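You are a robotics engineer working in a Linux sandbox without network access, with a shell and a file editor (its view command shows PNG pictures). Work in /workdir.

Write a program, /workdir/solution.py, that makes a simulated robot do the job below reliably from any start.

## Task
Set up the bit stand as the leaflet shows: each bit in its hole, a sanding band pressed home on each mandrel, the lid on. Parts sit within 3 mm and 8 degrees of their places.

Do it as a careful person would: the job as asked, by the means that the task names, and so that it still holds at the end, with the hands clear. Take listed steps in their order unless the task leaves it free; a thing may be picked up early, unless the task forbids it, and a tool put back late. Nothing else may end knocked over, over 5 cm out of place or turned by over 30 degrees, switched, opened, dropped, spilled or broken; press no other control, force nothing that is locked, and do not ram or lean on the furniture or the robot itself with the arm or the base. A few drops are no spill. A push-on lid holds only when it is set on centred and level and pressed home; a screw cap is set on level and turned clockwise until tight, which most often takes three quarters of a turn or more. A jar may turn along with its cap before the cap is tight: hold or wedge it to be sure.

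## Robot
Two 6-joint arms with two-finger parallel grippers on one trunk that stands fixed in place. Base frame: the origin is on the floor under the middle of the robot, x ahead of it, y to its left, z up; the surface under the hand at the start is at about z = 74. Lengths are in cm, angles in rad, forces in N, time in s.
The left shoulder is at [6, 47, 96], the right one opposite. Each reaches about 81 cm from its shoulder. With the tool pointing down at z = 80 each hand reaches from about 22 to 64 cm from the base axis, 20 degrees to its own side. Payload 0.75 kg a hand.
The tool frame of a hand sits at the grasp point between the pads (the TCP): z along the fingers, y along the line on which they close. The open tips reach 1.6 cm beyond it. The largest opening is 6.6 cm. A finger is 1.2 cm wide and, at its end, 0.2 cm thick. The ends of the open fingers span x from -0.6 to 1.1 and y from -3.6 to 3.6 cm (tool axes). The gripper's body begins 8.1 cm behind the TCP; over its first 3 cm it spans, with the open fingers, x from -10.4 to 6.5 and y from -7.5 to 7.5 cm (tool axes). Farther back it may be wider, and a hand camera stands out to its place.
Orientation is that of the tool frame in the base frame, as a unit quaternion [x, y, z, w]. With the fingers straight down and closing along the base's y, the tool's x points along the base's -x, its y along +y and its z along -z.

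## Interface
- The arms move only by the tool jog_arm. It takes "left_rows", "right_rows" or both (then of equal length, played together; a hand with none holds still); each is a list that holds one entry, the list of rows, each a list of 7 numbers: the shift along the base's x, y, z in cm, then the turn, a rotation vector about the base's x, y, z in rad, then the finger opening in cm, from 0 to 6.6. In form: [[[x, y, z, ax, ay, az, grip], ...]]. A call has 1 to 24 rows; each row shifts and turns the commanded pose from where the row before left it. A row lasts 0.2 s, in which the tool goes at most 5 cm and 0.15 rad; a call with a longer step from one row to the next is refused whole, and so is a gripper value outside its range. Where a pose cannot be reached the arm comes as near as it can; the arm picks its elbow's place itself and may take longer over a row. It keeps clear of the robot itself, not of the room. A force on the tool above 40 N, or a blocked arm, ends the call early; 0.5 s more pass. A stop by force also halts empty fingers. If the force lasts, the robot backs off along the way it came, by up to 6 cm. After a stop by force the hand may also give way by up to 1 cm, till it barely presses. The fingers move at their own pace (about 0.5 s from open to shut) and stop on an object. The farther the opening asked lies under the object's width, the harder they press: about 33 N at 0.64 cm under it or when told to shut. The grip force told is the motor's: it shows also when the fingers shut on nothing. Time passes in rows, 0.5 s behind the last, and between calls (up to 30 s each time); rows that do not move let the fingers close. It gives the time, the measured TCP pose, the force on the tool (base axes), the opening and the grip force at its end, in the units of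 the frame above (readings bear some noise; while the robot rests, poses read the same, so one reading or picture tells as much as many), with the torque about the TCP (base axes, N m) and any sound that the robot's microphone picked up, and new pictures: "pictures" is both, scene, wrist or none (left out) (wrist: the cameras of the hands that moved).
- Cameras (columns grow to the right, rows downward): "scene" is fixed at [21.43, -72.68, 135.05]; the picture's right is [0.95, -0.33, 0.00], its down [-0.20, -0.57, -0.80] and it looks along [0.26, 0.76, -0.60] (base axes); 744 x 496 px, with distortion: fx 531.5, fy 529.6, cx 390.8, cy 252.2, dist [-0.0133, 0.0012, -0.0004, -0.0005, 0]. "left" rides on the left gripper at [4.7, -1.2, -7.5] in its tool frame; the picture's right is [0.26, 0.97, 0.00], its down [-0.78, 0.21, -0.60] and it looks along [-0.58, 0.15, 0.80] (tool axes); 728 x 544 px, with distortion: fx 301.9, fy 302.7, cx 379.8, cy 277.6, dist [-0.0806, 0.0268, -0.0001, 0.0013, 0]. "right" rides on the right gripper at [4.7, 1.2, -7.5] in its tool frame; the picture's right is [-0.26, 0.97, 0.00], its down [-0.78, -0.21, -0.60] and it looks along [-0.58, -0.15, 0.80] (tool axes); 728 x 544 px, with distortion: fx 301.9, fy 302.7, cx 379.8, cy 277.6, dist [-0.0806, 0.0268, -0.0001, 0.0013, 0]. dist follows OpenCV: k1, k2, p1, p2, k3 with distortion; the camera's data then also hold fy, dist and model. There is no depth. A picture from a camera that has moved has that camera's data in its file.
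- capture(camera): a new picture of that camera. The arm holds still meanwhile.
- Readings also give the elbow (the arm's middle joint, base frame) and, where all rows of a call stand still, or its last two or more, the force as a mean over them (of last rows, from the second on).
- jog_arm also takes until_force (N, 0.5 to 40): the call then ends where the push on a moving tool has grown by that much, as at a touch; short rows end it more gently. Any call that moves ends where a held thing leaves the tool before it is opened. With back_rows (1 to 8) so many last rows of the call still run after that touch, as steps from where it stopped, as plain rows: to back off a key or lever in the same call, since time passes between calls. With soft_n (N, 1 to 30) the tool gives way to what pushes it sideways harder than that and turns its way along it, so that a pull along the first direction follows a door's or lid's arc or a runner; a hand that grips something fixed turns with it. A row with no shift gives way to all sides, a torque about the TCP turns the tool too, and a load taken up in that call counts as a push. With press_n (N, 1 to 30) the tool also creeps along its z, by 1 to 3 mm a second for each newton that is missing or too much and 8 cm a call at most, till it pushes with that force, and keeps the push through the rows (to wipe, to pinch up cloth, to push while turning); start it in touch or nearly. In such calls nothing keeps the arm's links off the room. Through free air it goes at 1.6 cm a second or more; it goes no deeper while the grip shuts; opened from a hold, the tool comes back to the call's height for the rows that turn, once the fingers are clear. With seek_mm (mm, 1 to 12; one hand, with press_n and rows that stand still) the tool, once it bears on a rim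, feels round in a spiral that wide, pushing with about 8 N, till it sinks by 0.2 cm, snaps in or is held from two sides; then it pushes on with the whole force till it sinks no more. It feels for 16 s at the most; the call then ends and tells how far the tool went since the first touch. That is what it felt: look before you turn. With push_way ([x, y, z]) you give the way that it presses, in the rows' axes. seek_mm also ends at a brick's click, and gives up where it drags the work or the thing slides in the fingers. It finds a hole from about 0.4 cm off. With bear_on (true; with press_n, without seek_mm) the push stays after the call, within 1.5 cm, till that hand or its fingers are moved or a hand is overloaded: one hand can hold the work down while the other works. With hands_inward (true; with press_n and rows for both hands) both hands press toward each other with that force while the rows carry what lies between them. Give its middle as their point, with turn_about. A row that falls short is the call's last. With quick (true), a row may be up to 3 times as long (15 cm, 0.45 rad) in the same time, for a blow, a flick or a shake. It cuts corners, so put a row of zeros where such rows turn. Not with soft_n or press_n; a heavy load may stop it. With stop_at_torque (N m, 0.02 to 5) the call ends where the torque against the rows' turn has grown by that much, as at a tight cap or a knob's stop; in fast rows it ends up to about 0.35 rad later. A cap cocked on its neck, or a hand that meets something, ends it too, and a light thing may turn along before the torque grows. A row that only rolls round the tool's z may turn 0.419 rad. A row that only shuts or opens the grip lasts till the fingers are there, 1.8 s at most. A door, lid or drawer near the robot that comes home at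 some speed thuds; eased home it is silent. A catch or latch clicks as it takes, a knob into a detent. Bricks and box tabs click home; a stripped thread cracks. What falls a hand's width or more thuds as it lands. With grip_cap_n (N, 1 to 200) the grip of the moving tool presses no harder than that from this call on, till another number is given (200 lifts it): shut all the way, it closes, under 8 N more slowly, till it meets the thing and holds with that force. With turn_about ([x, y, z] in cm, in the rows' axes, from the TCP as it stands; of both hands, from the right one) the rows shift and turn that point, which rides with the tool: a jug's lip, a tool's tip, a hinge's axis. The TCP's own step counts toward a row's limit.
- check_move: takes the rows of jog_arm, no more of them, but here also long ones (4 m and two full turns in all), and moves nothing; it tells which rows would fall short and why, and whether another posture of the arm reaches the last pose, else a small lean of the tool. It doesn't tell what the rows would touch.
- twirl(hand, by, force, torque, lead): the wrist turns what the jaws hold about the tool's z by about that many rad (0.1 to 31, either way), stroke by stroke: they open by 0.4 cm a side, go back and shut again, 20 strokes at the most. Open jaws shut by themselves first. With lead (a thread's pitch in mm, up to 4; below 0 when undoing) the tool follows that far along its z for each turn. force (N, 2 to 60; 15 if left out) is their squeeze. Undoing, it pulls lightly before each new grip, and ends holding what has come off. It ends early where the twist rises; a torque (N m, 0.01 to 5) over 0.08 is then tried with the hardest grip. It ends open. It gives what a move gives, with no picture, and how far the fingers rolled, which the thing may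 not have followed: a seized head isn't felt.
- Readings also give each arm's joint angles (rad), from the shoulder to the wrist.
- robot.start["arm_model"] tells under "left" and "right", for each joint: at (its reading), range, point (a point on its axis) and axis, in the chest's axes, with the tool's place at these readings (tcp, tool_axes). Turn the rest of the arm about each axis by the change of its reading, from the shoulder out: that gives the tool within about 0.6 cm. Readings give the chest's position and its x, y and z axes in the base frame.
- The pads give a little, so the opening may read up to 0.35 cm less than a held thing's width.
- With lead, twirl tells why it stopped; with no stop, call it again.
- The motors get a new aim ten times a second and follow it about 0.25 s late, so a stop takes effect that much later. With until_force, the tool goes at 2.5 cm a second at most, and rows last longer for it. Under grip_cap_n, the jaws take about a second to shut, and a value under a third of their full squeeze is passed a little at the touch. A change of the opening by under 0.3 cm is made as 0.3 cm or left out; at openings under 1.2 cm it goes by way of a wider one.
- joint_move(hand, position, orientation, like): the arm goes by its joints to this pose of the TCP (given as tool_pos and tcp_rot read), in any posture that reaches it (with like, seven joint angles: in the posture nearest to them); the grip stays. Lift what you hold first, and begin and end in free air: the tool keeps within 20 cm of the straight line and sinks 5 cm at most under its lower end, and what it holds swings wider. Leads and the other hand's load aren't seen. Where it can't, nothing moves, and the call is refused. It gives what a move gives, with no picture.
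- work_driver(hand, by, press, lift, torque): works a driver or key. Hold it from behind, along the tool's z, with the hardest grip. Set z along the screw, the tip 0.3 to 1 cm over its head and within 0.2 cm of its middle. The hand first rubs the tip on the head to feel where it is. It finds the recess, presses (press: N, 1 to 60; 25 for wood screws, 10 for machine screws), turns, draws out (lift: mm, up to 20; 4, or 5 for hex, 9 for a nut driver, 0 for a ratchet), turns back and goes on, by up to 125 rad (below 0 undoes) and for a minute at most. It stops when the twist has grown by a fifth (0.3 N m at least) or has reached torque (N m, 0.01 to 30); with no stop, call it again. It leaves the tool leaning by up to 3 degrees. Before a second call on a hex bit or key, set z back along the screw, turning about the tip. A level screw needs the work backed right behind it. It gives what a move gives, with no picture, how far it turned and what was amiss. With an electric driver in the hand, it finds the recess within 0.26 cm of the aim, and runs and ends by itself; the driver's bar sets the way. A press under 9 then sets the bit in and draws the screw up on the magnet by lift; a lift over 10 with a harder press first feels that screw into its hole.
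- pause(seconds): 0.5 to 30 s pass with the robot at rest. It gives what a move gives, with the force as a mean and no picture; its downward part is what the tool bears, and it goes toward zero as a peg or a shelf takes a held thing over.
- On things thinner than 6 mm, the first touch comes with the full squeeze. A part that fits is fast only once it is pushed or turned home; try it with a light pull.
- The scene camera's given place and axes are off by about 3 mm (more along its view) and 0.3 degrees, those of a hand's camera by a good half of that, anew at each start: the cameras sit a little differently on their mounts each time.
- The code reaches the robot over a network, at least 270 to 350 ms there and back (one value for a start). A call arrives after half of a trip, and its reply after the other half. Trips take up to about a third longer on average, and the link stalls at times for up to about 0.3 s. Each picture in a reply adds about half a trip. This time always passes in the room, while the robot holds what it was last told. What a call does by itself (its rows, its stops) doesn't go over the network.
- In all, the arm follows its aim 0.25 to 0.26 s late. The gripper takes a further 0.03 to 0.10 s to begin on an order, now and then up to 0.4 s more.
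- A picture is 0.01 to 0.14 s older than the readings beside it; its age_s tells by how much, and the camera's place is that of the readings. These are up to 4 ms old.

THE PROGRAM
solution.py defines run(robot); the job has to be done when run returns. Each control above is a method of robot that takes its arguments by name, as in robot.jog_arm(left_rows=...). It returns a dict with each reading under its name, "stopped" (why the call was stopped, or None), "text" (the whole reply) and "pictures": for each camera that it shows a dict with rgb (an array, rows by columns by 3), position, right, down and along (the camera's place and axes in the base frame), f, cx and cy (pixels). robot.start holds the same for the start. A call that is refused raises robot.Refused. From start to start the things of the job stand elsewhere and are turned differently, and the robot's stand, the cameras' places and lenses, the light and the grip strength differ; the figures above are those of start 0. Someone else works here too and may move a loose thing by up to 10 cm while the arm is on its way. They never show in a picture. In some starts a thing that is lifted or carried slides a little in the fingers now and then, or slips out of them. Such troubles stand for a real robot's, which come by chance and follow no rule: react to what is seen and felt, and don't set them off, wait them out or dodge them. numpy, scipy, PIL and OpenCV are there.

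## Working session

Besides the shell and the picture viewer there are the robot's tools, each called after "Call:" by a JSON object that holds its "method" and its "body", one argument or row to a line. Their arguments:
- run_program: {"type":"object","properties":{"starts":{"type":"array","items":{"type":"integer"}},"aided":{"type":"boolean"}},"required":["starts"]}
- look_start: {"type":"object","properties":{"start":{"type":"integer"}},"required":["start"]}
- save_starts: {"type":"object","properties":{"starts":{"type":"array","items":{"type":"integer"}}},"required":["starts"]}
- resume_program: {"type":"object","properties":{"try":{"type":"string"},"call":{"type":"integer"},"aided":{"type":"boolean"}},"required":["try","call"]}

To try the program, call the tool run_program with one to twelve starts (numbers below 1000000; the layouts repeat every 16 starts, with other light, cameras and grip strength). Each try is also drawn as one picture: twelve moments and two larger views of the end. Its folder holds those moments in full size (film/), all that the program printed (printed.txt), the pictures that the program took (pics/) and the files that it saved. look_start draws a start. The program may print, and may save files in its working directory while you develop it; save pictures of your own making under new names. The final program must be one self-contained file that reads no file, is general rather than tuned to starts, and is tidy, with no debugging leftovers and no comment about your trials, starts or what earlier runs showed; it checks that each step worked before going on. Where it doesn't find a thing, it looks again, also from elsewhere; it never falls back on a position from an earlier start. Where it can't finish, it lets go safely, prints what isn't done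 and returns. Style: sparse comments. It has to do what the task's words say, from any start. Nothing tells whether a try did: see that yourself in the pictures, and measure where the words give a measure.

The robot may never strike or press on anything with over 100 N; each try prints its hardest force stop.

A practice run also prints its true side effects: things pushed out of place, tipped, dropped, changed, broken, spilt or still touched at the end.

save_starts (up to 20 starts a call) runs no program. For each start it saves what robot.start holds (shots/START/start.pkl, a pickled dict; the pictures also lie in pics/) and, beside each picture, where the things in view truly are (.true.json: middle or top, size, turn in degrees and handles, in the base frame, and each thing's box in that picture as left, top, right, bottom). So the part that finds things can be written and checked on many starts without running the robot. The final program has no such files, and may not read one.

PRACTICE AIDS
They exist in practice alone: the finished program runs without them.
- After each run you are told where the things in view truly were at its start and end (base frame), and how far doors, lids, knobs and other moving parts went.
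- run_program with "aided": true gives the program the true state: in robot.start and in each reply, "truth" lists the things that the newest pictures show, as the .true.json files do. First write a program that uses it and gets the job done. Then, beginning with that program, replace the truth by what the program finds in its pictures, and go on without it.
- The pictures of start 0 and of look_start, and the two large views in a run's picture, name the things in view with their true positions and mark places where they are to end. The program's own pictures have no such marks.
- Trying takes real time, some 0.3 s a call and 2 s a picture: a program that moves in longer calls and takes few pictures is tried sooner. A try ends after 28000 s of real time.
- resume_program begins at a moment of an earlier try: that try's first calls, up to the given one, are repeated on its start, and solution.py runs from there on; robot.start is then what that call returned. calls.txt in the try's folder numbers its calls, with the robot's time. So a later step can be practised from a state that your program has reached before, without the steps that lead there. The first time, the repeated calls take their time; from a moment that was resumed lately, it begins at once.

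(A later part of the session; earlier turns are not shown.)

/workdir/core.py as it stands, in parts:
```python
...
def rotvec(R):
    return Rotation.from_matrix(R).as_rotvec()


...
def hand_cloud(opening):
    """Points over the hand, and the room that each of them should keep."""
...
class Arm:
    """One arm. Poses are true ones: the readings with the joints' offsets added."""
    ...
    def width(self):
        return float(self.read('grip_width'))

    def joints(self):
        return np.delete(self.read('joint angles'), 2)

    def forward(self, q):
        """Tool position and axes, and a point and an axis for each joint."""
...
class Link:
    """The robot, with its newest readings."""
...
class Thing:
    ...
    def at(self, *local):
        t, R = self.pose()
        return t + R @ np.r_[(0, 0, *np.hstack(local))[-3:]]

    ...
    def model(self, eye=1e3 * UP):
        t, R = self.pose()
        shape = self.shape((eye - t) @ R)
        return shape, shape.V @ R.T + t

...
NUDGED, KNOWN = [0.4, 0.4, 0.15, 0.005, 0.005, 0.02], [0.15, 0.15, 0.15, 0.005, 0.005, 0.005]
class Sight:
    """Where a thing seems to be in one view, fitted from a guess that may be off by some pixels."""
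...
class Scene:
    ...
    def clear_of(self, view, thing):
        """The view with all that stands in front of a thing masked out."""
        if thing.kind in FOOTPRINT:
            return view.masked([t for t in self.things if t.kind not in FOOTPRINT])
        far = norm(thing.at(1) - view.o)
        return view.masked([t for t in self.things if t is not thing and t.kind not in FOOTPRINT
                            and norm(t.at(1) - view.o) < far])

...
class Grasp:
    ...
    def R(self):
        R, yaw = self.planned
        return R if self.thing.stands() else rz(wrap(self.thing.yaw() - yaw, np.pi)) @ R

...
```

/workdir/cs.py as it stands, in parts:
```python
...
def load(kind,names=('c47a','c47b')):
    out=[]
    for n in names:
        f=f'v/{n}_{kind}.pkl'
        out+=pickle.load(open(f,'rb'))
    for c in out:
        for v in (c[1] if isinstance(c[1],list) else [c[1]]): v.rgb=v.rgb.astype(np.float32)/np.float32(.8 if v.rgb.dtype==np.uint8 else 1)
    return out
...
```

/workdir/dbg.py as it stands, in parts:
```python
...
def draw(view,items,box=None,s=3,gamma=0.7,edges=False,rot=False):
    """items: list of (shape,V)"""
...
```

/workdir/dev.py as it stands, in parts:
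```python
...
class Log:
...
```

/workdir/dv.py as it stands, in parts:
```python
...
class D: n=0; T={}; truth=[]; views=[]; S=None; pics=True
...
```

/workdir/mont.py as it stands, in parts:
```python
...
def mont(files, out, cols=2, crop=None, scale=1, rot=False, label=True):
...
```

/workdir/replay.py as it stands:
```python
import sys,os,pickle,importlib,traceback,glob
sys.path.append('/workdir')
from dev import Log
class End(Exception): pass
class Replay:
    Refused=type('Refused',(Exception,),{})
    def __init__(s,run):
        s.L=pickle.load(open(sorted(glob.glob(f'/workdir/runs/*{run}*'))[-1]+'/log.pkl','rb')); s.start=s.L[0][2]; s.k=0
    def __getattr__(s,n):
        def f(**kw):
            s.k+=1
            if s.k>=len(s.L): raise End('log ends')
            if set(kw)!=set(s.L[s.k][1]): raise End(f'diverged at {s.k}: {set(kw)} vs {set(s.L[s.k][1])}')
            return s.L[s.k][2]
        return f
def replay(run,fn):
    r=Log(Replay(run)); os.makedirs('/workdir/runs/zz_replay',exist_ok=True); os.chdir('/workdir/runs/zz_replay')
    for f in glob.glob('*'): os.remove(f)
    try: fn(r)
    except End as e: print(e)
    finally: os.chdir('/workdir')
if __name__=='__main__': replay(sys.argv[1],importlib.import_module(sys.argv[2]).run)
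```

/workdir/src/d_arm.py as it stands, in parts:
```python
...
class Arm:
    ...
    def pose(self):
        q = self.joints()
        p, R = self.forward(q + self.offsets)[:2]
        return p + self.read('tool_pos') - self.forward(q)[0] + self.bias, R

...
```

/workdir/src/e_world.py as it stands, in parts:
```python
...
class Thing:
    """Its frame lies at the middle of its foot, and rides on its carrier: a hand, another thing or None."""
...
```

```bash
cd /workdir && grep -h "RISEN" runs/054*/out.txt | sort | uniq -c | sort -k3 | head -40; grep -n -B8 -A4 "not where it was" runs/054_start37/out.txt | cut -c1-170; grep -n -B32 -A4 "does not go into" runs/054_start39/out.txt | cut -c1-190
```

```text
      1   RISEN False h 0.81 true [0.0] w 0.72
      1   RISEN False h 0.81 true [0.0] w 0.74
      1   RISEN False h 0.82 true [0.0] w 0.74
      1   RISEN False h 0.85 true [0.0] w 0.75
      1   RISEN False h 0.88 true [0.0] w 0.73
      1   RISEN False h 0.89 true [0.0] w 0.72
      1   RISEN False h 0.89 true [0.0] w 0.73
      1   RISEN False h 0.90 true [0.0] w 0.74
      1   RISEN False h 0.91 true [0.0] w 0.74
      1   RISEN False h 0.92 true [0.0] w 0.74
      1   RISEN False h 0.95 true [0.0] w 0.73
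      2   RISEN False h 0.96 true [0.0] w 0.73
      2   RISEN False h 0.97 true [0.0] w 0.73
      1   RISEN False h 1.00 true [0.0] w 0.73
      1   RISEN False h 1.03 true [0.0] w 0.75
      1   RISEN False h 1.04 true [0.0] w 0.73
      1   RISEN True h 0.84 true [0.9] w 0.72
      1   RISEN True h 1.09 true [0.5] w 0.7
      1   RISEN True h 1.26 true [0.0] w 0.72
189-   chose yellow band right staged tilt 0.36 open 1.9 at [ 52.4  -19.58  75.21] call 859
190-   trace yellow band 0.51 -0.78 axis [0. 0. 1.] mid [ 52.84 -19.52  75.43] tray [([52.7, -19.7, 75.2], 90, 103.0)] #69
191-   trace yellow band 0.97 -0.02 axis [0.97 0.23 0.  ] mid [ 53.01 -19.5   75.21] tray [([52.7, -19.7, 75.2], 90, 103.0)] #70
192-   trace yellow band 0.99 -0.03 axis [0.97 0.23 0.  ] mid [ 53.01 -19.5   75.21] tray [([52.7, -19.7, 75.2], 90, 103.0)] #71
193-   align yellow band 1.00 [ 0.18  0.   -0.27] #72
194-   trace yellow band 1.00 -0.00 axis [0.97 0.23 0.  ] mid [ 53.01 -19.5   75.21] tray [([52.7, -19.7, 75.2], 90, 103.0)] #73
195-   sink True [-1.22 -1.07  0.29] push -0.3 calls 11
196-   trace yellow band 0.01 0.00 axis [0.97 0.23 0.  ] mid [ 52.91 -19.05  75.21] tray [] #74
197:Trying again: the yellow band is not where it was.
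198-   lift 4.0 [-0.41  0.07 38.72]
199-===== yellow call 888 t 1277 real 552 cpu 20
200-   trace yellow band 0.24 0.02 axis [0. 0. 1.] mid [ 46.95 -20.91  75.43] tray [([46.7, -21.0, 75.2], 90, 102.0)] #75
201-   trace yellow band 1.00 0.13 axis [0.98 0.21 0.  ] mid [ 46.92 -20.81  75.21] tray [([46.7, -21.0, 75.2], 90, 102.0)] #76
--
471-   shown flame True left #195
472-===== carbide call 2009 t 2878 real 1588 cpu 70
473-   chose carbide left direct tilt 0.28 open 2.0 at [47.76 31.38 75.  ] call 2009
474-   offset carbide [-0.72  0.53 -0.49] 0.33 #196
475-   sink True [-0.92  0.52 -0.1 ] push -1.2 calls 11
476-   offset carbide [-1.02  0.17 -0.9 ] 0.30 #197
477-   sink True [-0.13  0.14  0.03] push -1.1 calls 6
478-   offset carbide [-0.27 -0.11 -0.34] 0.26 #198
479:Trying again: the carbide is not where it was.
480-   lift 4.0 [-0.68 -0.36 39.46]
481-   refine carbide 0.44 axis [ 0.01 -0.    1.  ] t [5.39 2.03 0.97]  #199
482-   shown carbide False left #199
483-   refine carbide 0.73 axis [0.02 0.   1.  ] t [5.39 2.04 0.97]  #200
564-   lift 0.7 [ 4.32 -3.64  7.43]
565-   sink True [0.86 0.13 0.21] push -0.3 calls 11
566-   refine polisher 0.86 axis [-0.02  0.02  1.  ] t [ 1.1  -0.11  3.99] ('R', array([-0.32,  0.04, -0.95]), 'w', 0.73, 'true', [([46.4, 16.2, 80.0], 1)]) #228
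567-   sink True [-0.88 -0.44 -1.07] push 0.1 calls 10
568-   sink True [-0.14  0.31 -0.06] push 0.4 calls 4
569-   refine polisher 0.86 axis [ 0.04 -0.02  1.  ] t [ 1.34 -0.16  3.97] ('R', array([-0.39,  0.05, -0.92]), 'w', 0.73, 'true', [([46.3, 16.2, 78.2], 2)]) #229
570-   lift 2.7 [-0.16 -0.93 26.98]
571-   sink True [0.53 0.37 0.39] push 1.1 calls 7
572-   refine polisher 0.84 axis [-0.07  0.06  1.  ] t [ 1.03 -0.11  4.  ] ('R', array([-0.29,  0.04, -0.96]), 'w', 0.73, 'true', [([46.6, 16.1, 80.1], 5)]) #230
573-   lift 1.5 [ 0.59 -2.11 15.43]
574-   lift 0.7 [ 3.64 -3.47  6.36]
575-   sink True [ 1.01 -0.62  0.33] push -3.7 calls 5
576-   refine polisher 0.84 axis [-0.    0.02  1.  ] t [ 1.02 -0.11  3.99] ('R', array([-0.29,  0.04, -0.96]), 'w', 0.73, 'true', [([46.5, 16.1, 80.1], 1)]) #231
577-   sink True [ 0.44 -0.26  0.22] push -0.3 calls 15
578-   sink True [-0.39  0.74 -1.31] push 1.4 calls 5
579-   refine polisher 0.92 axis [ 0.05 -0.02  1.  ] t [ 1.28 -0.16  4.  ] ('R', array([-0.37,  0.05, -0.93]), 'w', 0.73, 'true', [([46.3, 16.2, 78.1], 2)]) #232
580-   lift 2.7 [ 0.25 -1.33 26.76]
581-   sink True [ 0.13 -0.28 -0.61] push 0.7 calls 4
582-   refine polisher 0.78 axis [-0.03  0.02  1.  ] t [ 1.12 -0.1   3.99] ('R', array([-0.32,  0.03, -0.95]), 'w', 0.73, 'true', [([46.5, 16.1, 80.0], 2)]) #233
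583-   sink True [-1.49  1.12 -2.32] push 0.2 calls 7
584-   lift 2.7 [ 0.25 -0.98 26.38]
585-   lift 0.9 [ 4.93 -3.58  8.68]
586-   sink True [ 0.17  0.48 -1.27] push 0.7 calls 11
587-   refine polisher 0.87 axis [-0.03  0.04  1.  ] t [ 1.09 -0.1   3.98] ('R', array([-0.31,  0.03, -0.95]), 'w', 0.73, 'true', [([46.4, 16.2, 79.9], 2)]) #234
588-   lift 1.5 [ 1.09 -2.11 14.48]
589-   lift 0.8 [ 4.83 -4.96  9.43]
590-   sink True [ 0.28  0.34 -0.13] push -3.7 calls 6
591-   refine polisher 0.87 axis [-0.02  0.02  1.  ] t [ 1.09 -0.1   3.99] ('R', array([-0.31,  0.03, -0.95]), 'w', 0.73, 'true', [([46.4, 16.2, 80.0], 1)]) #235
592-   sink True [-0.79  1.03 -2.3 ] push -0.3 calls 13
593-   sink True [-0.62  0.8   0.38] push 0.2 calls 3
594-   refine polisher 0.89 axis [ 0.04 -0.02  1.  ] t [ 1.32 -0.16  4.01] ('R', array([-0.38,  0.05, -0.92]), 'w', 0.73, 'true', [([46.3, 16.2, 78.3], 3)]) #236
595-   lift 2.7 [ 1.39 -2.06 28.33]
596:Trying again: the polisher does not go into its hole.
597-   lift 4.0 [-0.23 -0.74 39.97]
598-===== polisher call 2417 t 3665 real 2478 cpu 120
599-   refine polisher 0.81 axis [-0.08  0.05  1.  ] t [ 1.09 -0.16  4.06] ('R', array([-0.31,  0.05, -0.95]), 'w', 0.73, 'true', [([46.9, 15.5, 81.8], 6)]) #237
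600-   lift 0.7 [ 3.58 -3.62  6.79]
```

```bash
cd /workdir && cat mont.py; sed -n 483,500p runs/054_start37/out.txt | cut -c1-150; python - <<'E'
import cv2,glob
from mont import mont
fs=[sorted(glob.glob(f'runs/054_start37/d{n}_*'))[0] for n in (196,197,198,201,202,203)]
mont([cv2.imread(f) for f in fs],'v/a.png',3)
E
grep -h "   offset" runs/054*/out.txt | awk '{print $2, $(NF-1)}' | sort -k2 -n | head -20 | tr '\n' ';'
```

```text
import cv2, numpy as np, sys
def mont(files, out, cols=2, crop=None, scale=1, rot=False, label=True):
    ims=[]
    for f in files:
        im=cv2.imread(f) if isinstance(f,str) else f
        if crop: im=im[crop[1]:crop[3],crop[0]:crop[2]]
        if rot: im=im[::-1,::-1]
        im=cv2.resize(im,None,fx=scale,fy=scale,interpolation=cv2.INTER_CUBIC if scale>=1 else cv2.INTER_AREA)
        if label and isinstance(f,str): cv2.putText(im,f.split('/')[-1][:-4],(3,14),0,0.45,(0,255,255),1)
        ims.append(im)
    h=max(i.shape[0] for i in ims); w=max(i.shape[1] for i in ims)
    rows=(len(ims)+cols-1)//cols
    M=np.zeros((rows*h,cols*w,3),np.uint8)
    for k,im in enumerate(ims):
        M[k//cols*h:k//cols*h+im.shape[0],k%cols*w:k%cols*w+im.shape[1]]=im
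    cv2.imwrite(out,M)
   refine carbide 0.73 axis [0.02 0.   1.  ] t [5.39 2.04 0.97]  #200
   shown carbide True left #200
===== carbide call 2046 t 2950 real 1622 cpu 73
   chose carbide left direct tilt 0.28 open 2.0 at [47.69 31.49 74.97] call 2046
   offset carbide [ 0.69 -0.1   0.17] 0.60 #201
   sink True [1.2  0.86 0.04] push -0.2 calls 11
   offset carbide [ 0.74 -0.3   0.45] 0.83 #202
   sink True [-0.81 -0.59 -0.18] push -0.5 calls 6
   offset carbide [ 0.2  -0.56  1.15] 0.55 #203
   centre [0.96 0.17 1.  ] [0.96 0.17 1.  ] 0
   grip 0 {'grip_cap_n': 12} 0.54 12.5
   grip 0 {'grip_cap_n': 12} 0.54 12.7
   grip 0 {'grip_cap_n': 200} 0.53 19.6
   lift 0.8 [ 1.18 -0.49  7.79]
   refine carbide 0.88 axis [ 0.01 -0.01  1.  ] t [1.24 0.   4.31] ('R', array([-0.28,  0.  , -0.96]), 'w', 0.54, 'true', [([45.8, 2.1, 80.9], 1)]) #2
   sink True [ 0.05  0.38 -1.57] push -1.5 calls 6
   refine carbide 0.86 axis [ 0.   -0.01  1.  ] t [1.23 0.01 4.27] ('R', array([-0.26, -0.  , -0.96]), 'w', 0.54, 'true', [([45.8, 1.9, 79.8], 2)]) #2
   sink True [ 0.33 -0.15  0.31] push 1.1 calls 9
carbide 0.26;carbide 0.30;carbide 0.33;mandrel 0.36;mandrel 0.40;carbide 0.41;carbide 0.43;carbide 0.43;mandrel 0.46;mandrel 0.46;carbide 0.54;carbide 0.55;carbide 0.56;carbide 0.59;mandrel 0.59;carbide 0.60;mandrel 0.61;brush 0.62;mandrel 0.62;polisher 0.63;
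```

View /workdir/v/a.png

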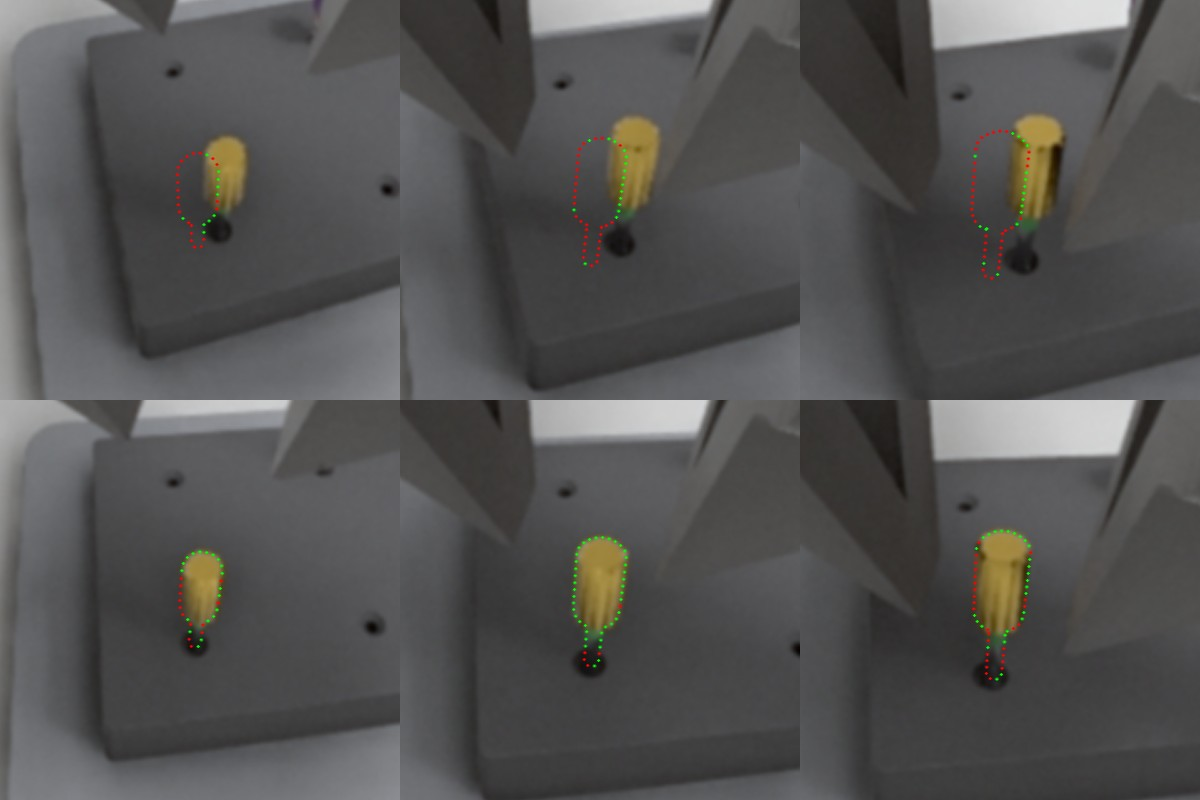

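```bash
cd /workdir && cat u12.py; cat dbg.py; cat src/c_view.py src/e_world.py
```

```text
import sys; sys.path.insert(0,'/workdir/old')
import pickle,copy,io,contextlib,os
from replay import *
import dv
from dv import *
D.pics=False
run=sys.argv[1]; at=int(sys.argv[2])
def stop(S,*a):
    if len(S.link.robot.log)>=at: checkpoint(S,name=f'/workdir/runs/{run}/state{at}.pkl'); print('saved at',len(S.link.robot.log)-1,file=sys.stderr); raise End('done')
for name in ('leave','do'):
    def mk(f):
        def g(S,*a): stop(S); return f(S,*a)
        return g
    setattr(Job,name,mk(getattr(Job,name)))
with contextlib.redirect_stdout(io.StringIO()):
    r=Log(Replay(run)); os.makedirs('/workdir/runs/zz_'+run,exist_ok=True); os.chdir('/workdir/runs/zz_'+run)
    try: core.run(r)
    except End as e: print(e,file=sys.stderr)
os.system('rm -r /workdir/runs/zz_'+run)
import cv2, numpy as np
def draw(view,items,box=None,s=3,gamma=0.7,edges=False,rot=False):
    """items: list of (shape,V)"""
    h,w=view.hidden.shape
    P=[view.outline(sh,V,3.0) for sh,V in items]
    if box is None: box=(0,0,w,h)
    elif np.isscalar(box):
        c=np.mean([view.pix(V).mean(0) for sh,V in items],0); c=np.rint(np.clip(c,-999,1999)); box=[int(v) for v in (c[0]-box,c[1]-box,c[0]+box,c[1]+box)]
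    x0,y0,x1,y1=box
    M=np.array([[s,0,-x0*s+(s-1)/2],[0,s,-y0*s+(s-1)/2]],float)
    im=cv2.warpAffine((255*np.clip(view.rgb/255,0,1)**gamma).astype(np.uint8)[:,:,::-1],M,(int((x1-x0)*s),int((y1-y0)*s)),flags=cv2.INTER_CUBIC)
    for i,j,t,p,n,wv in P:
        if not len(p): continue
        sh,c=view.edges(p,n,wv,2)
        for q,a,b,nn in zip(p,sh,c,n):
            cv2.circle(im,tuple(np.rint((M@[*q,1])*8).astype(int).tolist()),7,(0,255,0) if b>0.3 and abs(a)<0.8 else (0,0,255),-1,cv2.LINE_AA,3)
    return im[::-1,::-1].copy() if rot else im
# ---------------------------------------------------------------- pictures

class View:
    def __init__(self, pic, R, o, gain=1.0):
        self.rgb = cv2.GaussianBlur(pic['rgb'].astype(np.float32) * np.float32(gain), (0, 0), 0.6)
        self.f = np.array([pic['f'], pic.get('fy', pic['f'])])
        self.c = np.array([pic['cx'], pic['cy']])
        self.dist = np.array(pic.get('dist', np.zeros(5)), float)
        self.R, self.o = R, o
        self.hidden, self.solids = np.zeros(self.rgb.shape[:2], np.uint8), []

    def tints(self):
        logs = np.log(self.rgb + 10)
        return logs[..., ::2] - logs[..., 1:2]

    def pix(self, X):
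        C = (X - self.o) @ self.R
        n = C[..., :2] / np.maximum(C[..., 2:], 0.5)
        x, y = n[..., 0], n[..., 1]
        k1, k2, p1, p2, k3 = self.dist
        r = np.minimum(x * x + y * y, 3.0)
        return np.stack([x * k + 2 * p1 * x * y + p2 * (r + 2 * x * x), y * k + p1 * (r + 2 * y * y) + 2 * p2 * x * y], -1) * self.f + self.c

    def rays(self, uv):
        n = (np.asarray(uv, float).reshape(-1, 1, 2) - self.c) / self.f
        n = cv2.undistortPointsIter(n, np.eye(3), self.dist, None, None, (3, 20, 1e-9)).reshape(-1, 2)
        return unit(np.c_[n, np.ones(len(n))]) @ self.R.T

    def on_plane(self, uv, z):
        d = self.rays(uv)
        return self.o + d * ((z - self.o[2]) / np.minimum(d[:, 2], -1e-3))[:, None]

    def sample(self, uv, image=None):
        image = self.rgb if image is None else image
        m = np.ascontiguousarray(uv.reshape(-1, 2).T, np.float32)
        pad = -m.shape[1] % 256
        m = np.pad(m, ((0, 0), (0, pad))).reshape(2, -1, 256)
        out = cv2.remap(image, m[0], m[1], cv2.INTER_LINEAR, borderMode=cv2.BORDER_REPLICATE)
        return out.reshape(-1, *image.shape[2:])[:uv.size // 2].reshape(*uv.shape[:-1], *image.shape[2:])

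    def sees(self, uv):
        h, w = self.hidden.shape
        u, v = np.clip(np.rint(uv), -1, 9999).astype(int).T
        inside = (u > 2) & (u < w - 3) & (v > 2) & (v < h - 3)
        return inside & (self.hidden[v.clip(0, h - 1), u.clip(0, w - 1)] == 0)

    def cover(self, shape, V, grow=2, mask=None):
        mask = np.zeros_like(self.hidden) if mask is None else mask
        uv, ahead = np.clip(self.pix(V), -3000, 3000), (V - self.o) @ self.R[:, 2] > 1
        for a, b in zip(shape.first, shape.first[1:]):
            if ahead[a:b].any():
                hull = cv2.convexHull(np.rint(uv[a:b]).astype(np.int32))
                cv2.fillConvexPoly(mask, hull, 1)
                if grow:
                    cv2.polylines(mask, [hull], True, 1, 2 * grow)
        return mask

    def masked(self, things):
        view = copy.copy(self)
        view.hidden = self.hidden.copy()
        for thing in things:
            self.cover(*thing.model(self.o), mask=view.hidden)
        return view

    def outline(self, shape, V, step=3.0):
        """Visible outline samples: two vertex indices, the share between them, pixel, outward normal, colour weights."""
        rays = unit(V - self.o)
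        axis = unit(rays.mean(0))
        for _ in range(20):
            if (rays @ axis).min() < 0.1:
                axis = unit(axis + 0.15 * rays[(rays @ axis).argmin()])
        frame = swing(UP, axis)
        flat = lambda X: (X - self.o) @ frame[:, :2] * 300 / np.maximum((X - self.o) @ frame[:, 2:], 0.01)
        uv, hulls = flat(V), []
        for (_, layer, w), a, b in zip(shape.pieces, shape.first, shape.first[1:]):
            i = a + cv2.convexHull(uv[a:b].astype(np.float32), returnPoints=False).ravel()
            j = np.roll(i, -1)
            keep = norm(uv[j] - uv[i]) > 1e-3
            if keep.sum() > 2:
                hulls.append((i[keep], j[keep], unit(uv[j] - uv[i])[keep, ::-1] * [1, -1], layer, w))
        out = []
        for k, (i, j, outward, layer, w) in enumerate(hulls):
            ends = np.r_[0, np.cumsum(350 * norm(rays[j] - rays[i]))]
            count = max(6, int(ends[-1] / step))
            s = (np.arange(count) + 0.5) * ends[-1] / count
            e = np.searchsorted(ends, s) - 1
            t = ((s - ends[e]) / np.diff(ends)[e])[:, None]
            X = V[i[e]] * (1 - t) + V[j[e]] * t
            p = self.pix(X)
            n = unit(self.pix(X + 0.01 * unit(V[j[e]] - V[i[e]])) - p + 1e-12)[:, ::-1] * [1, -1]
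            ok = self.sees(p) & (unit(X - self.o) @ self.R[:, 2] > 0.45)
            for planes in self.solids:
                ok &= ~crosses(self.o, X, planes)
            beside = flat(X) + outward[e]
            for m, (i2, _, outward2, layer2, _) in enumerate(hulls):
                if m != k and layer2 >= layer:
                    ok &= (beside @ outward2.T - (uv[i2] * outward2).sum(1)).max(1) > 0
            out.append((i[e][ok], j[e][ok], t[ok], p[ok], n[ok], np.tile(w, (ok.sum(), 1))))
        if not out:
            return [np.zeros(0, int)] * 2 + [np.zeros((0, k)) for k in (1, 2, 2, 4)]
        return [np.concatenate(c) for c in zip(*out)]

    def contrast(self, p, n, w):
        """Step in colour across an edge, and that step as a share of the brightness there."""
        a, b = self.sample(p - 0.8 * n), self.sample(p + 0.8 * n)
        d = a - b
        g = (d * w[..., :3]).sum(-1) + norm(d) * w[..., 3]
        return g, g / ((a + b).mean(-1) / 2 + 40)

    def edges(self, p, n, w, reach):
        s = np.arange(-reach - 0.5, reach + 0.6, 0.5)
        g, rel = self.contrast(p[:, None] + s[:, None] * n[:, None], n[:, None], w[:, None])
        peak = (g[:, 1:-1] >= g[:, :-2]) & (g[:, 1:-1] > g[:, 2:])
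        merit = peak * np.sqrt(np.clip(rel[:, 1:-1], 0, 0.5)) * np.exp(-0.5 * (s[1:-1] / reach) ** 2)
        k = merit.argmax(1) + 1
        r = np.arange(len(p))
        a, b, c = g[r, k - 1], g[r, k], g[r, k + 1]
        shift = s[k] + 0.25 * np.clip((a - c) / np.minimum(a - 2 * b + c, -1e-6), -1, 1)
        return shift, (merit.max(1) > 0) * np.clip((rel[r, k] - 0.03) / 0.1, 0, 1)

    def match(self, shape, V, reach, step=1.5):
        """Best shift of a shape's outline in the picture, with its score from 0 to 1."""
        _, _, _, p, n, w = self.outline(shape, V, 4.0)
        if len(p) < 6:
            return np.zeros(2), 0.0
        k = slice(None, None, len(p) // 150 + 1)
        s = np.arange(-int(reach / step), int(reach / step) + 1) * step
        grid = np.stack(np.meshgrid(s, s), -1).reshape(-1, 2)
        score = np.clip(self.contrast(p[k] + grid[:, None], n[k], w[k])[1] / 0.2, 0, 1).mean(1)
        best = (score * (1 - 0.15 * (grid ** 2).sum(1) / max(reach, 1) ** 2)).argmax()
        return grid[best], score[best]


def fit(views, shape, place, sigma, x=None, reaches=(4, 3, 2, 1.5), step=3.0):
    """Fits parameters x (prior 0 +- sigma) so that the vertices place(x) lie on edges in the views."""
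    sigma = np.asarray(sigma, float)
    x = np.zeros(len(sigma)) if x is None else np.array(x, float)
    for reach in reaches:
        V = place(x)
        steps = [place(x + d) for d in np.diag(sigma * 1e-3)]
        J, shift, weight, total = [], [], [], 0
        for view in views:
            i, j, t, p, n, w = view.outline(shape, V, step)
            if len(i):
                J.append(np.array([((view.pix(W[i] * (1 - t) + W[j] * t) - p) * n).sum(1) * 1e3 for W in steps]).T)
                s, c = view.edges(p, n, w, reach)
                sharp = np.minimum(shape.sharp[i], shape.sharp[j]) if reach < 6 else np.ones(len(i))
                shift.append(s)
                weight.append(c * sharp)
                total += sharp.sum()
        if not J:
            return x, 0.0, np.diag(sigma ** 2), 0
        J, shift, weight = np.vstack(J), np.concatenate(shift), np.concatenate(weight)
        d = np.zeros(len(x))
        for scale in np.maximum(reach / np.array([1, 2, 3, 4, 4]), 1.0):
            w = weight / (1 + ((shift - J @ d) / scale) ** 2) ** 2
            H = (J.T * w) @ J + np.eye(len(x))
            d = np.linalg.solve(H, J.T @ (w * shift) - x / sigma)
        x = x + d * sigma
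    hit = weight * (np.abs(shift - J @ d) < 0.8)
    return x, hit.sum() / total, np.linalg.inv(H) * np.outer(sigma, sigma), hit.sum()


# ---------------------------------------------------------------- things and the arms' calibration

class Thing:
    """Its frame lies at the middle of its foot, and rides on its carrier: a hand, another thing or None."""

    def __init__(self, kind, t, R=np.eye(3), carrier=None, colour=None):
        self.kind, self.colour, self.name = kind, colour, colour or kind
        self.sunk, self.hole, self.score = 0.0, None, 0.0
        self.keyed = kind != 'band'  # whether it is known which end is the foot
        self.put(np.array(t, float), R, carrier)

    def __str__(self):
        return f'{self.colour} band' if self.colour else self.kind

    def pose(self):
        if self.carrier is None:
            return self.t, self.R
        p, R = self.carrier.pose()
        return p + R @ self.t, R @ self.R

    def put(self, t, R, carrier):
        p, S = (np.zeros(3), np.eye(3)) if carrier is None else carrier.pose()
        self.t, self.R, self.carrier = (t - p) @ S, S.T @ R, carrier

    def plant(self, holder, hole):
        """Stands a bit in a hole of the board or the base."""
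        top, self.sunk = (DECK, BORE_DEPTH) if holder.kind == 'base' else (FOAM, SLOT_DEPTH)
        self.put(holder.at(hole, top - self.sunk), np.eye(3), holder)
        self.hole = hole

    def on(self, kind):
        return isinstance(self.carrier, Thing) and self.carrier.kind == kind

    def flip(self):
        self.t, self.R = self.t + BAND_LENGTH * self.R[:, 2], self.R @ np.diag([1.0, -1, -1])

    def at(self, *local):
        t, R = self.pose()
        return t + R @ np.r_[(0, 0, *np.hstack(local))[-3:]]

    def axis(self):
        return self.pose()[1][:, 2]

    def stands(self):
        return abs(self.axis()[2]) > 0.7

    def yaw(self):
        return bearing(self.pose()[1][:, 0 if self.stands() else 2])

    def shape(self, eye):
        if self.kind in HEADS:
            return bit_shape(self.kind, self.sunk)
        if self.kind in ('base', 'band'):
            return band_shape(self.colour) if self.colour else base_shape(eye)
        return {'board': board_shape, 'tray': tray_shape, 'lid': lid_shape}[self.kind]()

    def model(self, eye=1e3 * UP):
        t, R = self.pose()
        shape = self.shape((eye - t) @ R)
        return shape, shape.V @ R.T + t

    def blocks(self):
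        """Upright blocks round the thing: middle, x axis, half sizes and top."""
        shape, V = self.model()
        frame = rz(self.yaw())
        for a, b in list(zip(shape.first, shape.first[1:]))[:{'band': 1, 'base': 2, 'board': 2}.get(self.kind)]:
            low, high = (V[a:b] @ frame).min(0), (V[a:b] @ frame).max(0)
            yield [*(frame @ (low + high) / 2)[:2], *frame[:2, 0], *(high - low)[:2] / 2, high[2]]

    def refine(self, views, sigma, pivot, frame=np.eye(3), reaches=(4, 3, 2, 1.5)):
        """Fits shifts along and turns about the frame's axes, and gives the share of the outline that was found."""
        (t, R), c = self.pose(), self.at(pivot)
        shape, V = self.model(views[0].o)
        x, score, _, _ = fit(views, shape, lambda x: (V - c) @ turn(frame @ x[3:]).T + c + frame @ x[:3],
                             np.maximum(sigma, 1e-5), reaches=reaches, step=1.5)
        S = turn(frame @ x[3:])
        self.put(S @ (t - c) + c + frame @ x[:3], S @ R, self.carrier)
        return score

    def middle(self):
        return self.at((LENGTH[self.kind] + self.sunk) / 2)

    def move_over(self, point):
        self.put(self.at(0) + (point - self.middle()) * [1, 1, 0], self.pose()[1], self.carrier)

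    def follow(self, view, reach):
        """Shifts it at its height to where its outline matches best, within some pixels."""
        self.move_over(view.on_plane(view.pix(self.middle()) + view.match(*self.model(view.o), reach)[0], self.middle()[2])[0])

    def offset(self, view, sigma):
        """How far from its place it seems to be in a view, and the share of its outline that was found there."""
        shape, V = self.model(view.o)
        fits = [fit([view], shape, lambda x: V + x, [sigma] * 3, start * unit(V.mean(0) - view.o), (8, 6, 4, 3, 2, 1.5), 1.5)
                for start in (0, sigma, -sigma, 2 * sigma)]
        return max(fits, key=lambda f: f[1])[:2]

    def trace(self, view, spread, reaches=(8, 6, 4, 3, 2, 1.5)):
        """Fits its place and turn at its height. Gives the score, and how much farther off its size makes it seem."""
        (t, R), c = self.pose(), self.middle()
        shape, V = self.model(view.o)
        frame = np.c_[np.eye(3)[:, :2], unit(c - view.o)]
        x, score, _, _ = fit([view], shape, lambda x: (V - c) @ rz(x[3]).T + c + frame @ x[:3],
                             [spread, spread, 0.5, 1e-5 if self.stands() else 0.15], reaches=reaches, step=1.5)
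        self.put(rz(x[3]) @ (t - c) + view.on_plane(view.pix(c + frame @ x[:3]), c[2])[0], rz(x[3]) @ R, self.carrier)
        return score, x[2]

    def exposure(self, view):
        """The share of its outline that is not hidden in a view."""
        bare, (shape, V) = copy.copy(view), self.model(view.o)
        bare.solids, bare.sees = [], lambda uv: np.ones(len(uv), bool)
        return len(view.outline(shape, V)[0]) / max(len(bare.outline(shape, V)[0]), 12)


LOOSE, ROUGH = [1, 1, 1, 0.05, 0.05, 0.05], [0.4, 0.4, 0.4, 0.02, 0.02, 0.02]
NUDGED, KNOWN = [0.4, 0.4, 0.15, 0.005, 0.005, 0.02], [0.15, 0.15, 0.15, 0.005, 0.005, 0.005]


class Sight:
    """Where a thing seems to be in one view, fitted from a guess that may be off by some pixels."""

    def __init__(self, view, thing, search, sigma):
        self.thing, self.score = thing, -1.0
        t, R = thing.pose()
        self.descend(view, t, R, search, sigma)
        for depth in (1.5, -1.5, 3, -3) if search else ():
            if self.score < 0.6:
                self.descend(view, t + depth * sigma[2] * unit(t - view.o), R, search, sigma)
        for shift in [(0.8, 0, 0), (-0.8, 0, 0), (0, 0.8, 0), (0, -0.8, 0)] if search else ():
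            if 0.15 < self.score < 0.6:
                self.descend(view, self.t + self.R @ shift, self.R, 0, sigma)

    def descend(self, view, t, R, search, sigma):
        if search:
            shape, middle = self.thing.shape((view.o - t) @ R), view.pix(t + 2 * UP)
            S = swing(*view.rays([middle, middle + view.match(shape, shape.V @ R.T + t, search, 2)[0]]))
            t, R = S @ (t - view.o) + view.o, S @ R
        for reaches in ((10, 8, 6, 4), (3, 2, 2)) if search else ((5, 3, 2, 2),):
            shape = self.thing.shape((view.o - t) @ R)
            V = shape.V @ R.T
            x, score, cover, count = fit([view], shape, lambda x: V @ turn(x[3:]).T + t + x[:3], sigma, reaches=reaches)
            t, R = t + x[:3], turn(x[3:]) @ R
        if score > self.score:
            self.t, self.R, self.score, self.cover, self.count = t, R, score, cover, count

    def good(self):
        return self.score > (0.47 if self.thing.kind == 'base' else 0.42) and self.count > 60


class Calibration:
    """Finds the joints' offsets from sights of flat things, which mostly stay put between sights."""

    PRIOR = np.array([0.025, 0.02, 0.02, 0.06, 0.03, 0.04])

    def __init__(self, arms):
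        self.arms, self.sights = arms, []

    def add(self, arm, sight):
        p, R = arm.pose()
        q = arm.joints()
        sight.arm, sight.q, sight.rest = arm, q, arm.read('tool_pos') - arm.forward(q)[0]
        sight.local_t, sight.local_R = (sight.t - p) @ R, R.T @ sight.R
        sight.place = np.r_[sight.t[:2], bearing(sight.R[:, 0])]
        known = len([s for s in self.sights if s.arm is arm]) >= 8
        shift = np.r_[sight.t[:2] - sight.thing.at(0)[:2], 10 * wrap(sight.place[2] - sight.thing.yaw())]
        sight.moved = norm(shift) > (0.5 if known else 4)
        self.sights.append(sight)
        del self.sights[20:-30]
        for k in range(6):
            self.improve(k > 1)
        sight.thing.put(np.r_[sight.place[:2], TABLE], rz(sight.place[2]), None)

    def improve(self, robust):
        size = 12 + 3 * len(self.sights)
        H, g = np.zeros((size, size)), np.zeros(size)

        def term(columns, J, miss, noise, tail):
            W = np.linalg.inv(noise)
            if tail:
                W = W / (1 + miss @ W @ miss / tail)
            H[np.ix_(columns, columns)] += J.T @ W @ J
            g[columns] -= J.T @ W @ miss

        for k, arm in enumerate(self.arms):
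            term(6 * k + np.arange(6), np.eye(6), arm.offsets, np.diag(self.PRIOR ** 2), 0)
        before = {}
        for k, sight in enumerate(self.sights):
            own, loose = 12 + 3 * k + np.arange(3), sight is self.sights[-1] and not robust
            p, R, points, axes = sight.arm.forward(sight.q + sight.arm.offsets)
            t = p + sight.rest + R @ sight.local_t
            sight.miss = np.r_[t - [*sight.place[:2], TABLE], rotvec(R @ sight.local_R @ rz(-sight.place[2]))]
            J = np.vstack([np.cross(axes, t - points).T, axes.T])
            noise = 4 * sight.cover + J @ J.T * 0.001 ** 2 + np.diag([0.03] * 3 + [0.002] * 3) ** 2
            term(np.r_[6 * self.arms.index(sight.arm) + np.arange(6), own], np.c_[J, -np.eye(6)[:, [0, 1, 5]]],
                 sight.miss, noise, 0 if loose else 15)
            if sight.thing in before:
                place, columns = before[sight.thing]
                step = sight.place - place
                step[2] = wrap(step[2])
                if not sight.moved and norm(step * [1, 1, 10]) < 4:
                    term(np.r_[own, columns], np.c_[np.eye(3), -np.eye(3)], step,
                         np.diag([0.03, 0.03, 0.003]) ** 2, 0 if loose else 6)
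            before[sight.thing] = sight.place, own
        change = np.linalg.solve(H, g)
        for k, arm in enumerate(self.arms):
            arm.offsets = arm.offsets + change[6 * k:6 * k + 6]
        for sight, step in zip(self.sights, change[12:].reshape(-1, 3)):
            sight.place = sight.place + step
```

```bash
cd /workdir && cat replay.py; cat > u16.py <<'E'
# replay a run, record every register call: kind, score, shift it made; keep low-score board views
import sys,pickle,copy,io,contextlib,os
from replay import *
import dv
from dv import *
D.pics=False
run=sys.argv[1]; rec=[]
_reg=Scene.register
def reg(S,view,thing,search=0,learn=False):
    v=copy.copy(S.clear_of(view,thing)); v.arm=None; th=Thing(thing.kind,*thing.pose(),None); b=view.arm.bias.copy(); n=len(D.scores)
    r=_reg(S,view,thing,search,learn)
    c=len(S.link.robot.log)-1
    if thing.kind=='board':
        print('REG',c,thing.kind,search,learn,r,D.scores[n:][-1][2:],((view.arm.bias-b)*10).round(1),file=sys.stderr)
        if sys.argv[2:] and int(sys.argv[2])<=c<=int(sys.argv[3]): pickle.dump((v,th,search),open(f'/workdir/v/board_{run}_{c}.pkl','wb'))
    return r
Scene.register=reg
with contextlib.redirect_stdout(io.StringIO()):
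    r=Log(Replay(run)); os.makedirs('/workdir/runs/zz_'+run,exist_ok=True); os.chdir('/workdir/runs/zz_'+run)
    try: core.run(r)
    except End as e: print(e,file=sys.stderr)
os.system('rm -r /workdir/runs/zz_'+run)
E
time python u16.py 054_start37 2005 2080 2>&1 | tail -62
```

```text
import sys,os,pickle,importlib,traceback,glob
sys.path.append('/workdir')
from dev import Log
class End(Exception): pass
class Replay:
    Refused=type('Refused',(Exception,),{})
    def __init__(s,run):
        s.L=pickle.load(open(sorted(glob.glob(f'/workdir/runs/*{run}*'))[-1]+'/log.pkl','rb')); s.start=s.L[0][2]; s.k=0
    def __getattr__(s,n):
        def f(**kw):
            s.k+=1
            if s.k>=len(s.L): raise End('log ends')
            if set(kw)!=set(s.L[s.k][1]): raise End(f'diverged at {s.k}: {set(kw)} vs {set(s.L[s.k][1])}')
            return s.L[s.k][2]
        return f
def replay(run,fn):
    r=Log(Replay(run)); os.makedirs('/workdir/runs/zz_replay',exist_ok=True); os.chdir('/workdir/runs/zz_replay')
    for f in glob.glob('*'): os.remove(f)
    try: fn(r)
    except End as e: print(e)
    finally: os.chdir('/workdir')
if __name__=='__main__': replay(sys.argv[1],importlib.import_module(sys.argv[2]).run)
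REG 69 board 14 True True (np.float64(0.83), 563) [-0.6  0.2  0.9]
REG 71 board 14 True True (np.float64(0.82), 516) [-0.1 -1.5  0.3]
REG 83 board 14 True True (np.float64(0.82), 554) [-0.4  0.5  1.1]
REG 96 board 0 False True (np.float64(0.75), 553) [-0.1  0.3 -0.2]
REG 104 board 0 False True (np.float64(0.76), 556) [ 0.2 -0.1 -0.1]
REG 121 board 0 False True (np.float64(0.74), 537) [-0.2 -0.   0.2]
REG 131 board 0 False True (np.float64(0.66), 464) [-0.8  0.4 -0.1]
REG 134 board 0 False True (np.float64(0.71), 489) [-0.7  0.  -0. ]
REG 186 board 14 True True (np.float64(0.6), 387) [ 0.5 -2.7  1.8]
REG 198 board 0 False True (np.float64(0.59), 397) [-0.4  0.8  0.7]
REG 205 board 0 False True (np.float64(0.59), 403) [-0.6  0.2  0.1]
REG 226 board 0 False True (np.float64(0.6), 408) [0.  0.3 0.2]
REG 234 board 0 False True (np.float64(0.57), 374) [-0.1  0.3 -0.2]
REG 238 board 0 False True (np.float64(0.6), 389) [ 0.3  0.  -0.2]
REG 281 board 14 True True (np.float64(0.94), 408) [-0.7  0.4  1.2]
REG 293 board 0 False True (np.float64(0.88), 445) [ 0.2  0.5 -0.4]
REG 299 board 0 False True (np.float64(0.87), 438) [-0.  -0.1 -0.1]
REG 315 board 0 False True (np.float64(0.87), 437) [-0.  -0.1  0.1]
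REG 325 board 0 False True (np.float64(0.88), 438) [-0.5  0.1 -0. ]
REG 328 board 0 False True (np.float64(0.92), 430) [-1.3  0.2  0.6]
REG 371 board 14 True True (np.float64(0.85), 440) [0.3 0.6 1.2]
REG 383 board 0 False True (np.float64(0.85), 469) [-0.1  0.3  0.1]
REG 390 board 0 False True (np.float64(0.82), 452) [-0.1 -0.2 -0.3]
REG 408 board 0 False True (np.float64(0.83), 450) [0.  0.2 0.2]
REG 417 board 0 False True (np.float64(0.83), 443) [-0.1 -0.3 -0.1]
REG 421 board 0 False True (np.float64(0.84), 482) [ 0.1 -0.2 -0.1]
REG 1921 board 14 True True (np.float64(0.91), 528) [-0.3  0.6  0.6]
REG 1931 board 0 False True (np.float64(0.89), 592) [-0.1 -0.1 -0. ]
REG 1941 board 0 False True (np.float64(0.85), 559) [ 0.  -0.1  0.1]
REG 1951 board 0 False True (np.float64(0.86), 602) [ 0.1 -0.1  0.1]
REG 1955 board 0 False True (np.float64(0.9), 611) [ 0.2 -0.1 -0.1]
REG 2010 board 14 True True (np.float64(0.67), 405) [ 1.5 -4.5  2.7]
REG 2022 board 0 False True (np.float64(0.61), 333) [-1.2  1.   0.1]
REG 2029 board 0 False True (np.float64(0.65), 356) [ 0.2 -0.2 -0.5]
REG 2043 board 0 False True (np.float64(0.85), 462) [-0.3  1.6  1.6]
REG 2045 board 12 False True (np.float64(0.76), 448) [-0.3  1.8  2. ]
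REG 2047 board 14 True True (np.float64(0.68), 429) [0.7 0.4 2.4]
REG 2059 board 0 False True (np.float64(0.69), 394) [-0.7  0.4 -0.1]
REG 2066 board 0 False True (np.float64(0.73), 428) [-0.7  0.   0.2]
REG 2075 board 0 False True (np.float64(0.7), 393) [-0.3  0.2 -0.9]
REG 2078 board 0 False True (np.float64(0.7), 391) [-0.  -0.  -0.5]
REG 2120 board 14 True True (np.float64(0.91), 468) [-0.5  0.6  0.8]
REG 2130 board 0 False True (np.float64(0.83), 437) [-0.2  0.2  0.2]
REG 2140 board 0 False True (np.float64(0.67), 347) [ 0.3 -0.2 -0.8]
REG 2162 board 0 False True (np.float64(0.79), 418) [-0.2  0.6  0.8]
REG 2184 board 0 False True (np.float64(0.77), 406) [ 0.  -0.   0.1]
REG 2191 board 0 False True (np.float64(0.58), 309) [ 1.7 -0.7 -0.7]
REG 2194 board 0 False True (np.float64(0.88), 525) [ 1.8 -0.6 -0.2]
REG 2496 board 14 True True (np.float64(0.96), 517) [0.9 0.8 0.8]
REG 2509 board 0 False True (np.float64(0.89), 513) [-0.3 -0.4  0.1]
REG 2515 board 0 False True (np.float64(0.85), 548) [0.2 0.  0.1]
REG 2533 board 0 False True (np.float64(0.85), 537) [-0.2  0.1 -0.2]
REG 2540 board 0 False True (np.float64(0.87), 517) [ 1.5 -0.7  0. ]
REG 2544 board 0 False True (np.float64(0.94), 584) [ 1.3 -0.5  0. ]
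real	0m49.266s
user	0m48.726s
sys	0m1.174s
```

```bash
cd /workdir && cat > u17.py <<'E'
import pickle,sys,cv2,numpy as np,dbg
from core import *
from mont import mont
np.set_printoptions(precision=2,suppress=True)
ims=[]
for f in sys.argv[1:]:
    v,th,search=pickle.load(open(f,'rb'))
    ims.append(dbg.draw(v,[th.model(v.o)],(100,0,650,330),1.15,rot=True))
    s=Sight(v,th,search,NUDGED if search else KNOWN); print(s.score,s.t-th.at(0),rotvec(s.R@th.pose()[1].T))
    ims.append(dbg.draw(v,[Thing('board',s.t,s.R).model(v.o)],(100,0,650,330),1.15,rot=True))
mont(ims,'v/a.png',2)
E
python u17.py v/board_054_start37_2010.pkl v/board_054_start37_2047.pkl
```

```text
0.671159143891553 [-0.03  0.23 -0.09] [-0.03 -0.02 -0.01]
0.6790548088328144 [ 0.06 -0.14 -0.19] [-0.   -0.01 -0.  ]
```

View /workdir/v/a.png

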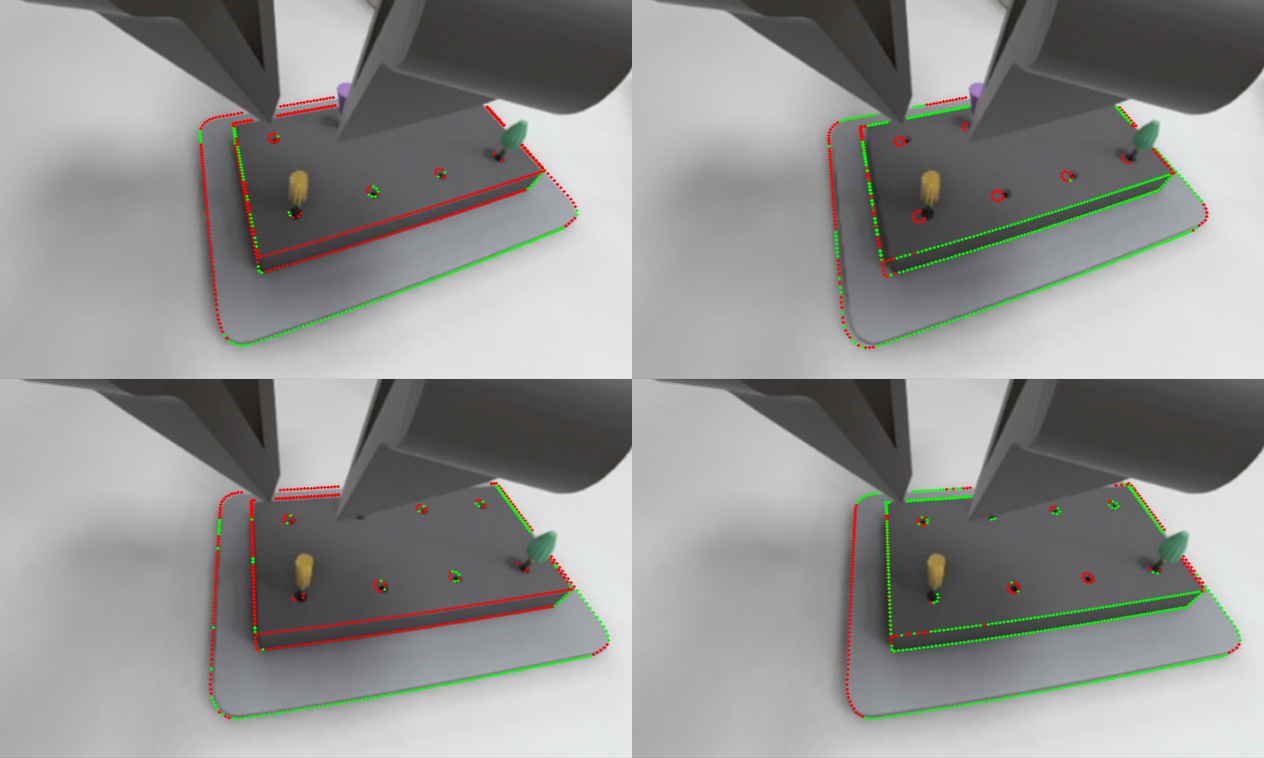

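```bash
cd /workdir && cat > u18.py <<'E'
import pickle,sys,numpy as np,glob
from core import *
np.set_printoptions(precision=1,suppress=True,linewidth=200)
for run in sys.argv[1:]:
    L=pickle.load(open(f'runs/{run}/log.pkl','rb'))
    class Rb: start=L[0][2]
    link=Link(Rb); A=[Arm(link,'left'),Arm(link,'right')]
    def parts(a):
        p,R,P,_=a.forward(a.joints()); 
        return hand_cloud(round(a.width(),1))[0]@R.T+p, P[2]+np.linspace(0,1,31)[:,None]*(P[3]-P[2])
    rec=[]
    for i,(n,k,r,_) in enumerate(L):
        link.reply=r
        (h0,f0),(h1,f1)=parts(A[0]),parts(A[1])
        d=[cKDTree(a).query(b)[0].min() for a,b in ((h0,h1),(f0,h1),(h0,f1),(f0,f1))]
        meet='would meet' in r['text']
        rec.append(d)
        if meet: print(run,i,np.array(d),[l for l in r['text'].split('\n') if 'would meet' in l][0][60:160])
    rec=np.array(rec); print(run,'min',rec.min(0),rec.argmin(0))
    del L
E
python u18.py 054_start39 054_start47 054_start37 054_start38 054_start34 054_start30
```

```text
054_start39 1363 [ 2.9  5.6 18.1 23. ] ow 20 (row 20: the arm would meet the other arm; short by 0.4 cm and 0.017 rad)
054_start39 1364 [ 2.9  5.5 18.  22.9] ow 4 (row 4: the arm would meet the other arm; short by 0.3 cm and 0.017 rad)
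054_start39 min [ 0.2  5.4  7.5 20.8] [1369 1366  725  725]
054_start47 min [ 2.8  9.5  7.8 19.8] [2033  717 1064 1064]
054_start37 min [ 1.5 11.   7.1 20.1] [1476 2089 1476 1653]
054_start38 min [ 4.5 13.5 13.  25.7] [ 289 1837   66  116]
054_start34 min [ 1.6  8.2 11.8 22.6] [1481 1481   64 1481]Traceback (most recent call last):
  File "/workdir/u18.py", line 5, in <module>
    L=pickle.load(open(f'runs/{run}/log.pkl','rb'))
EOFError: Ran out of input
```

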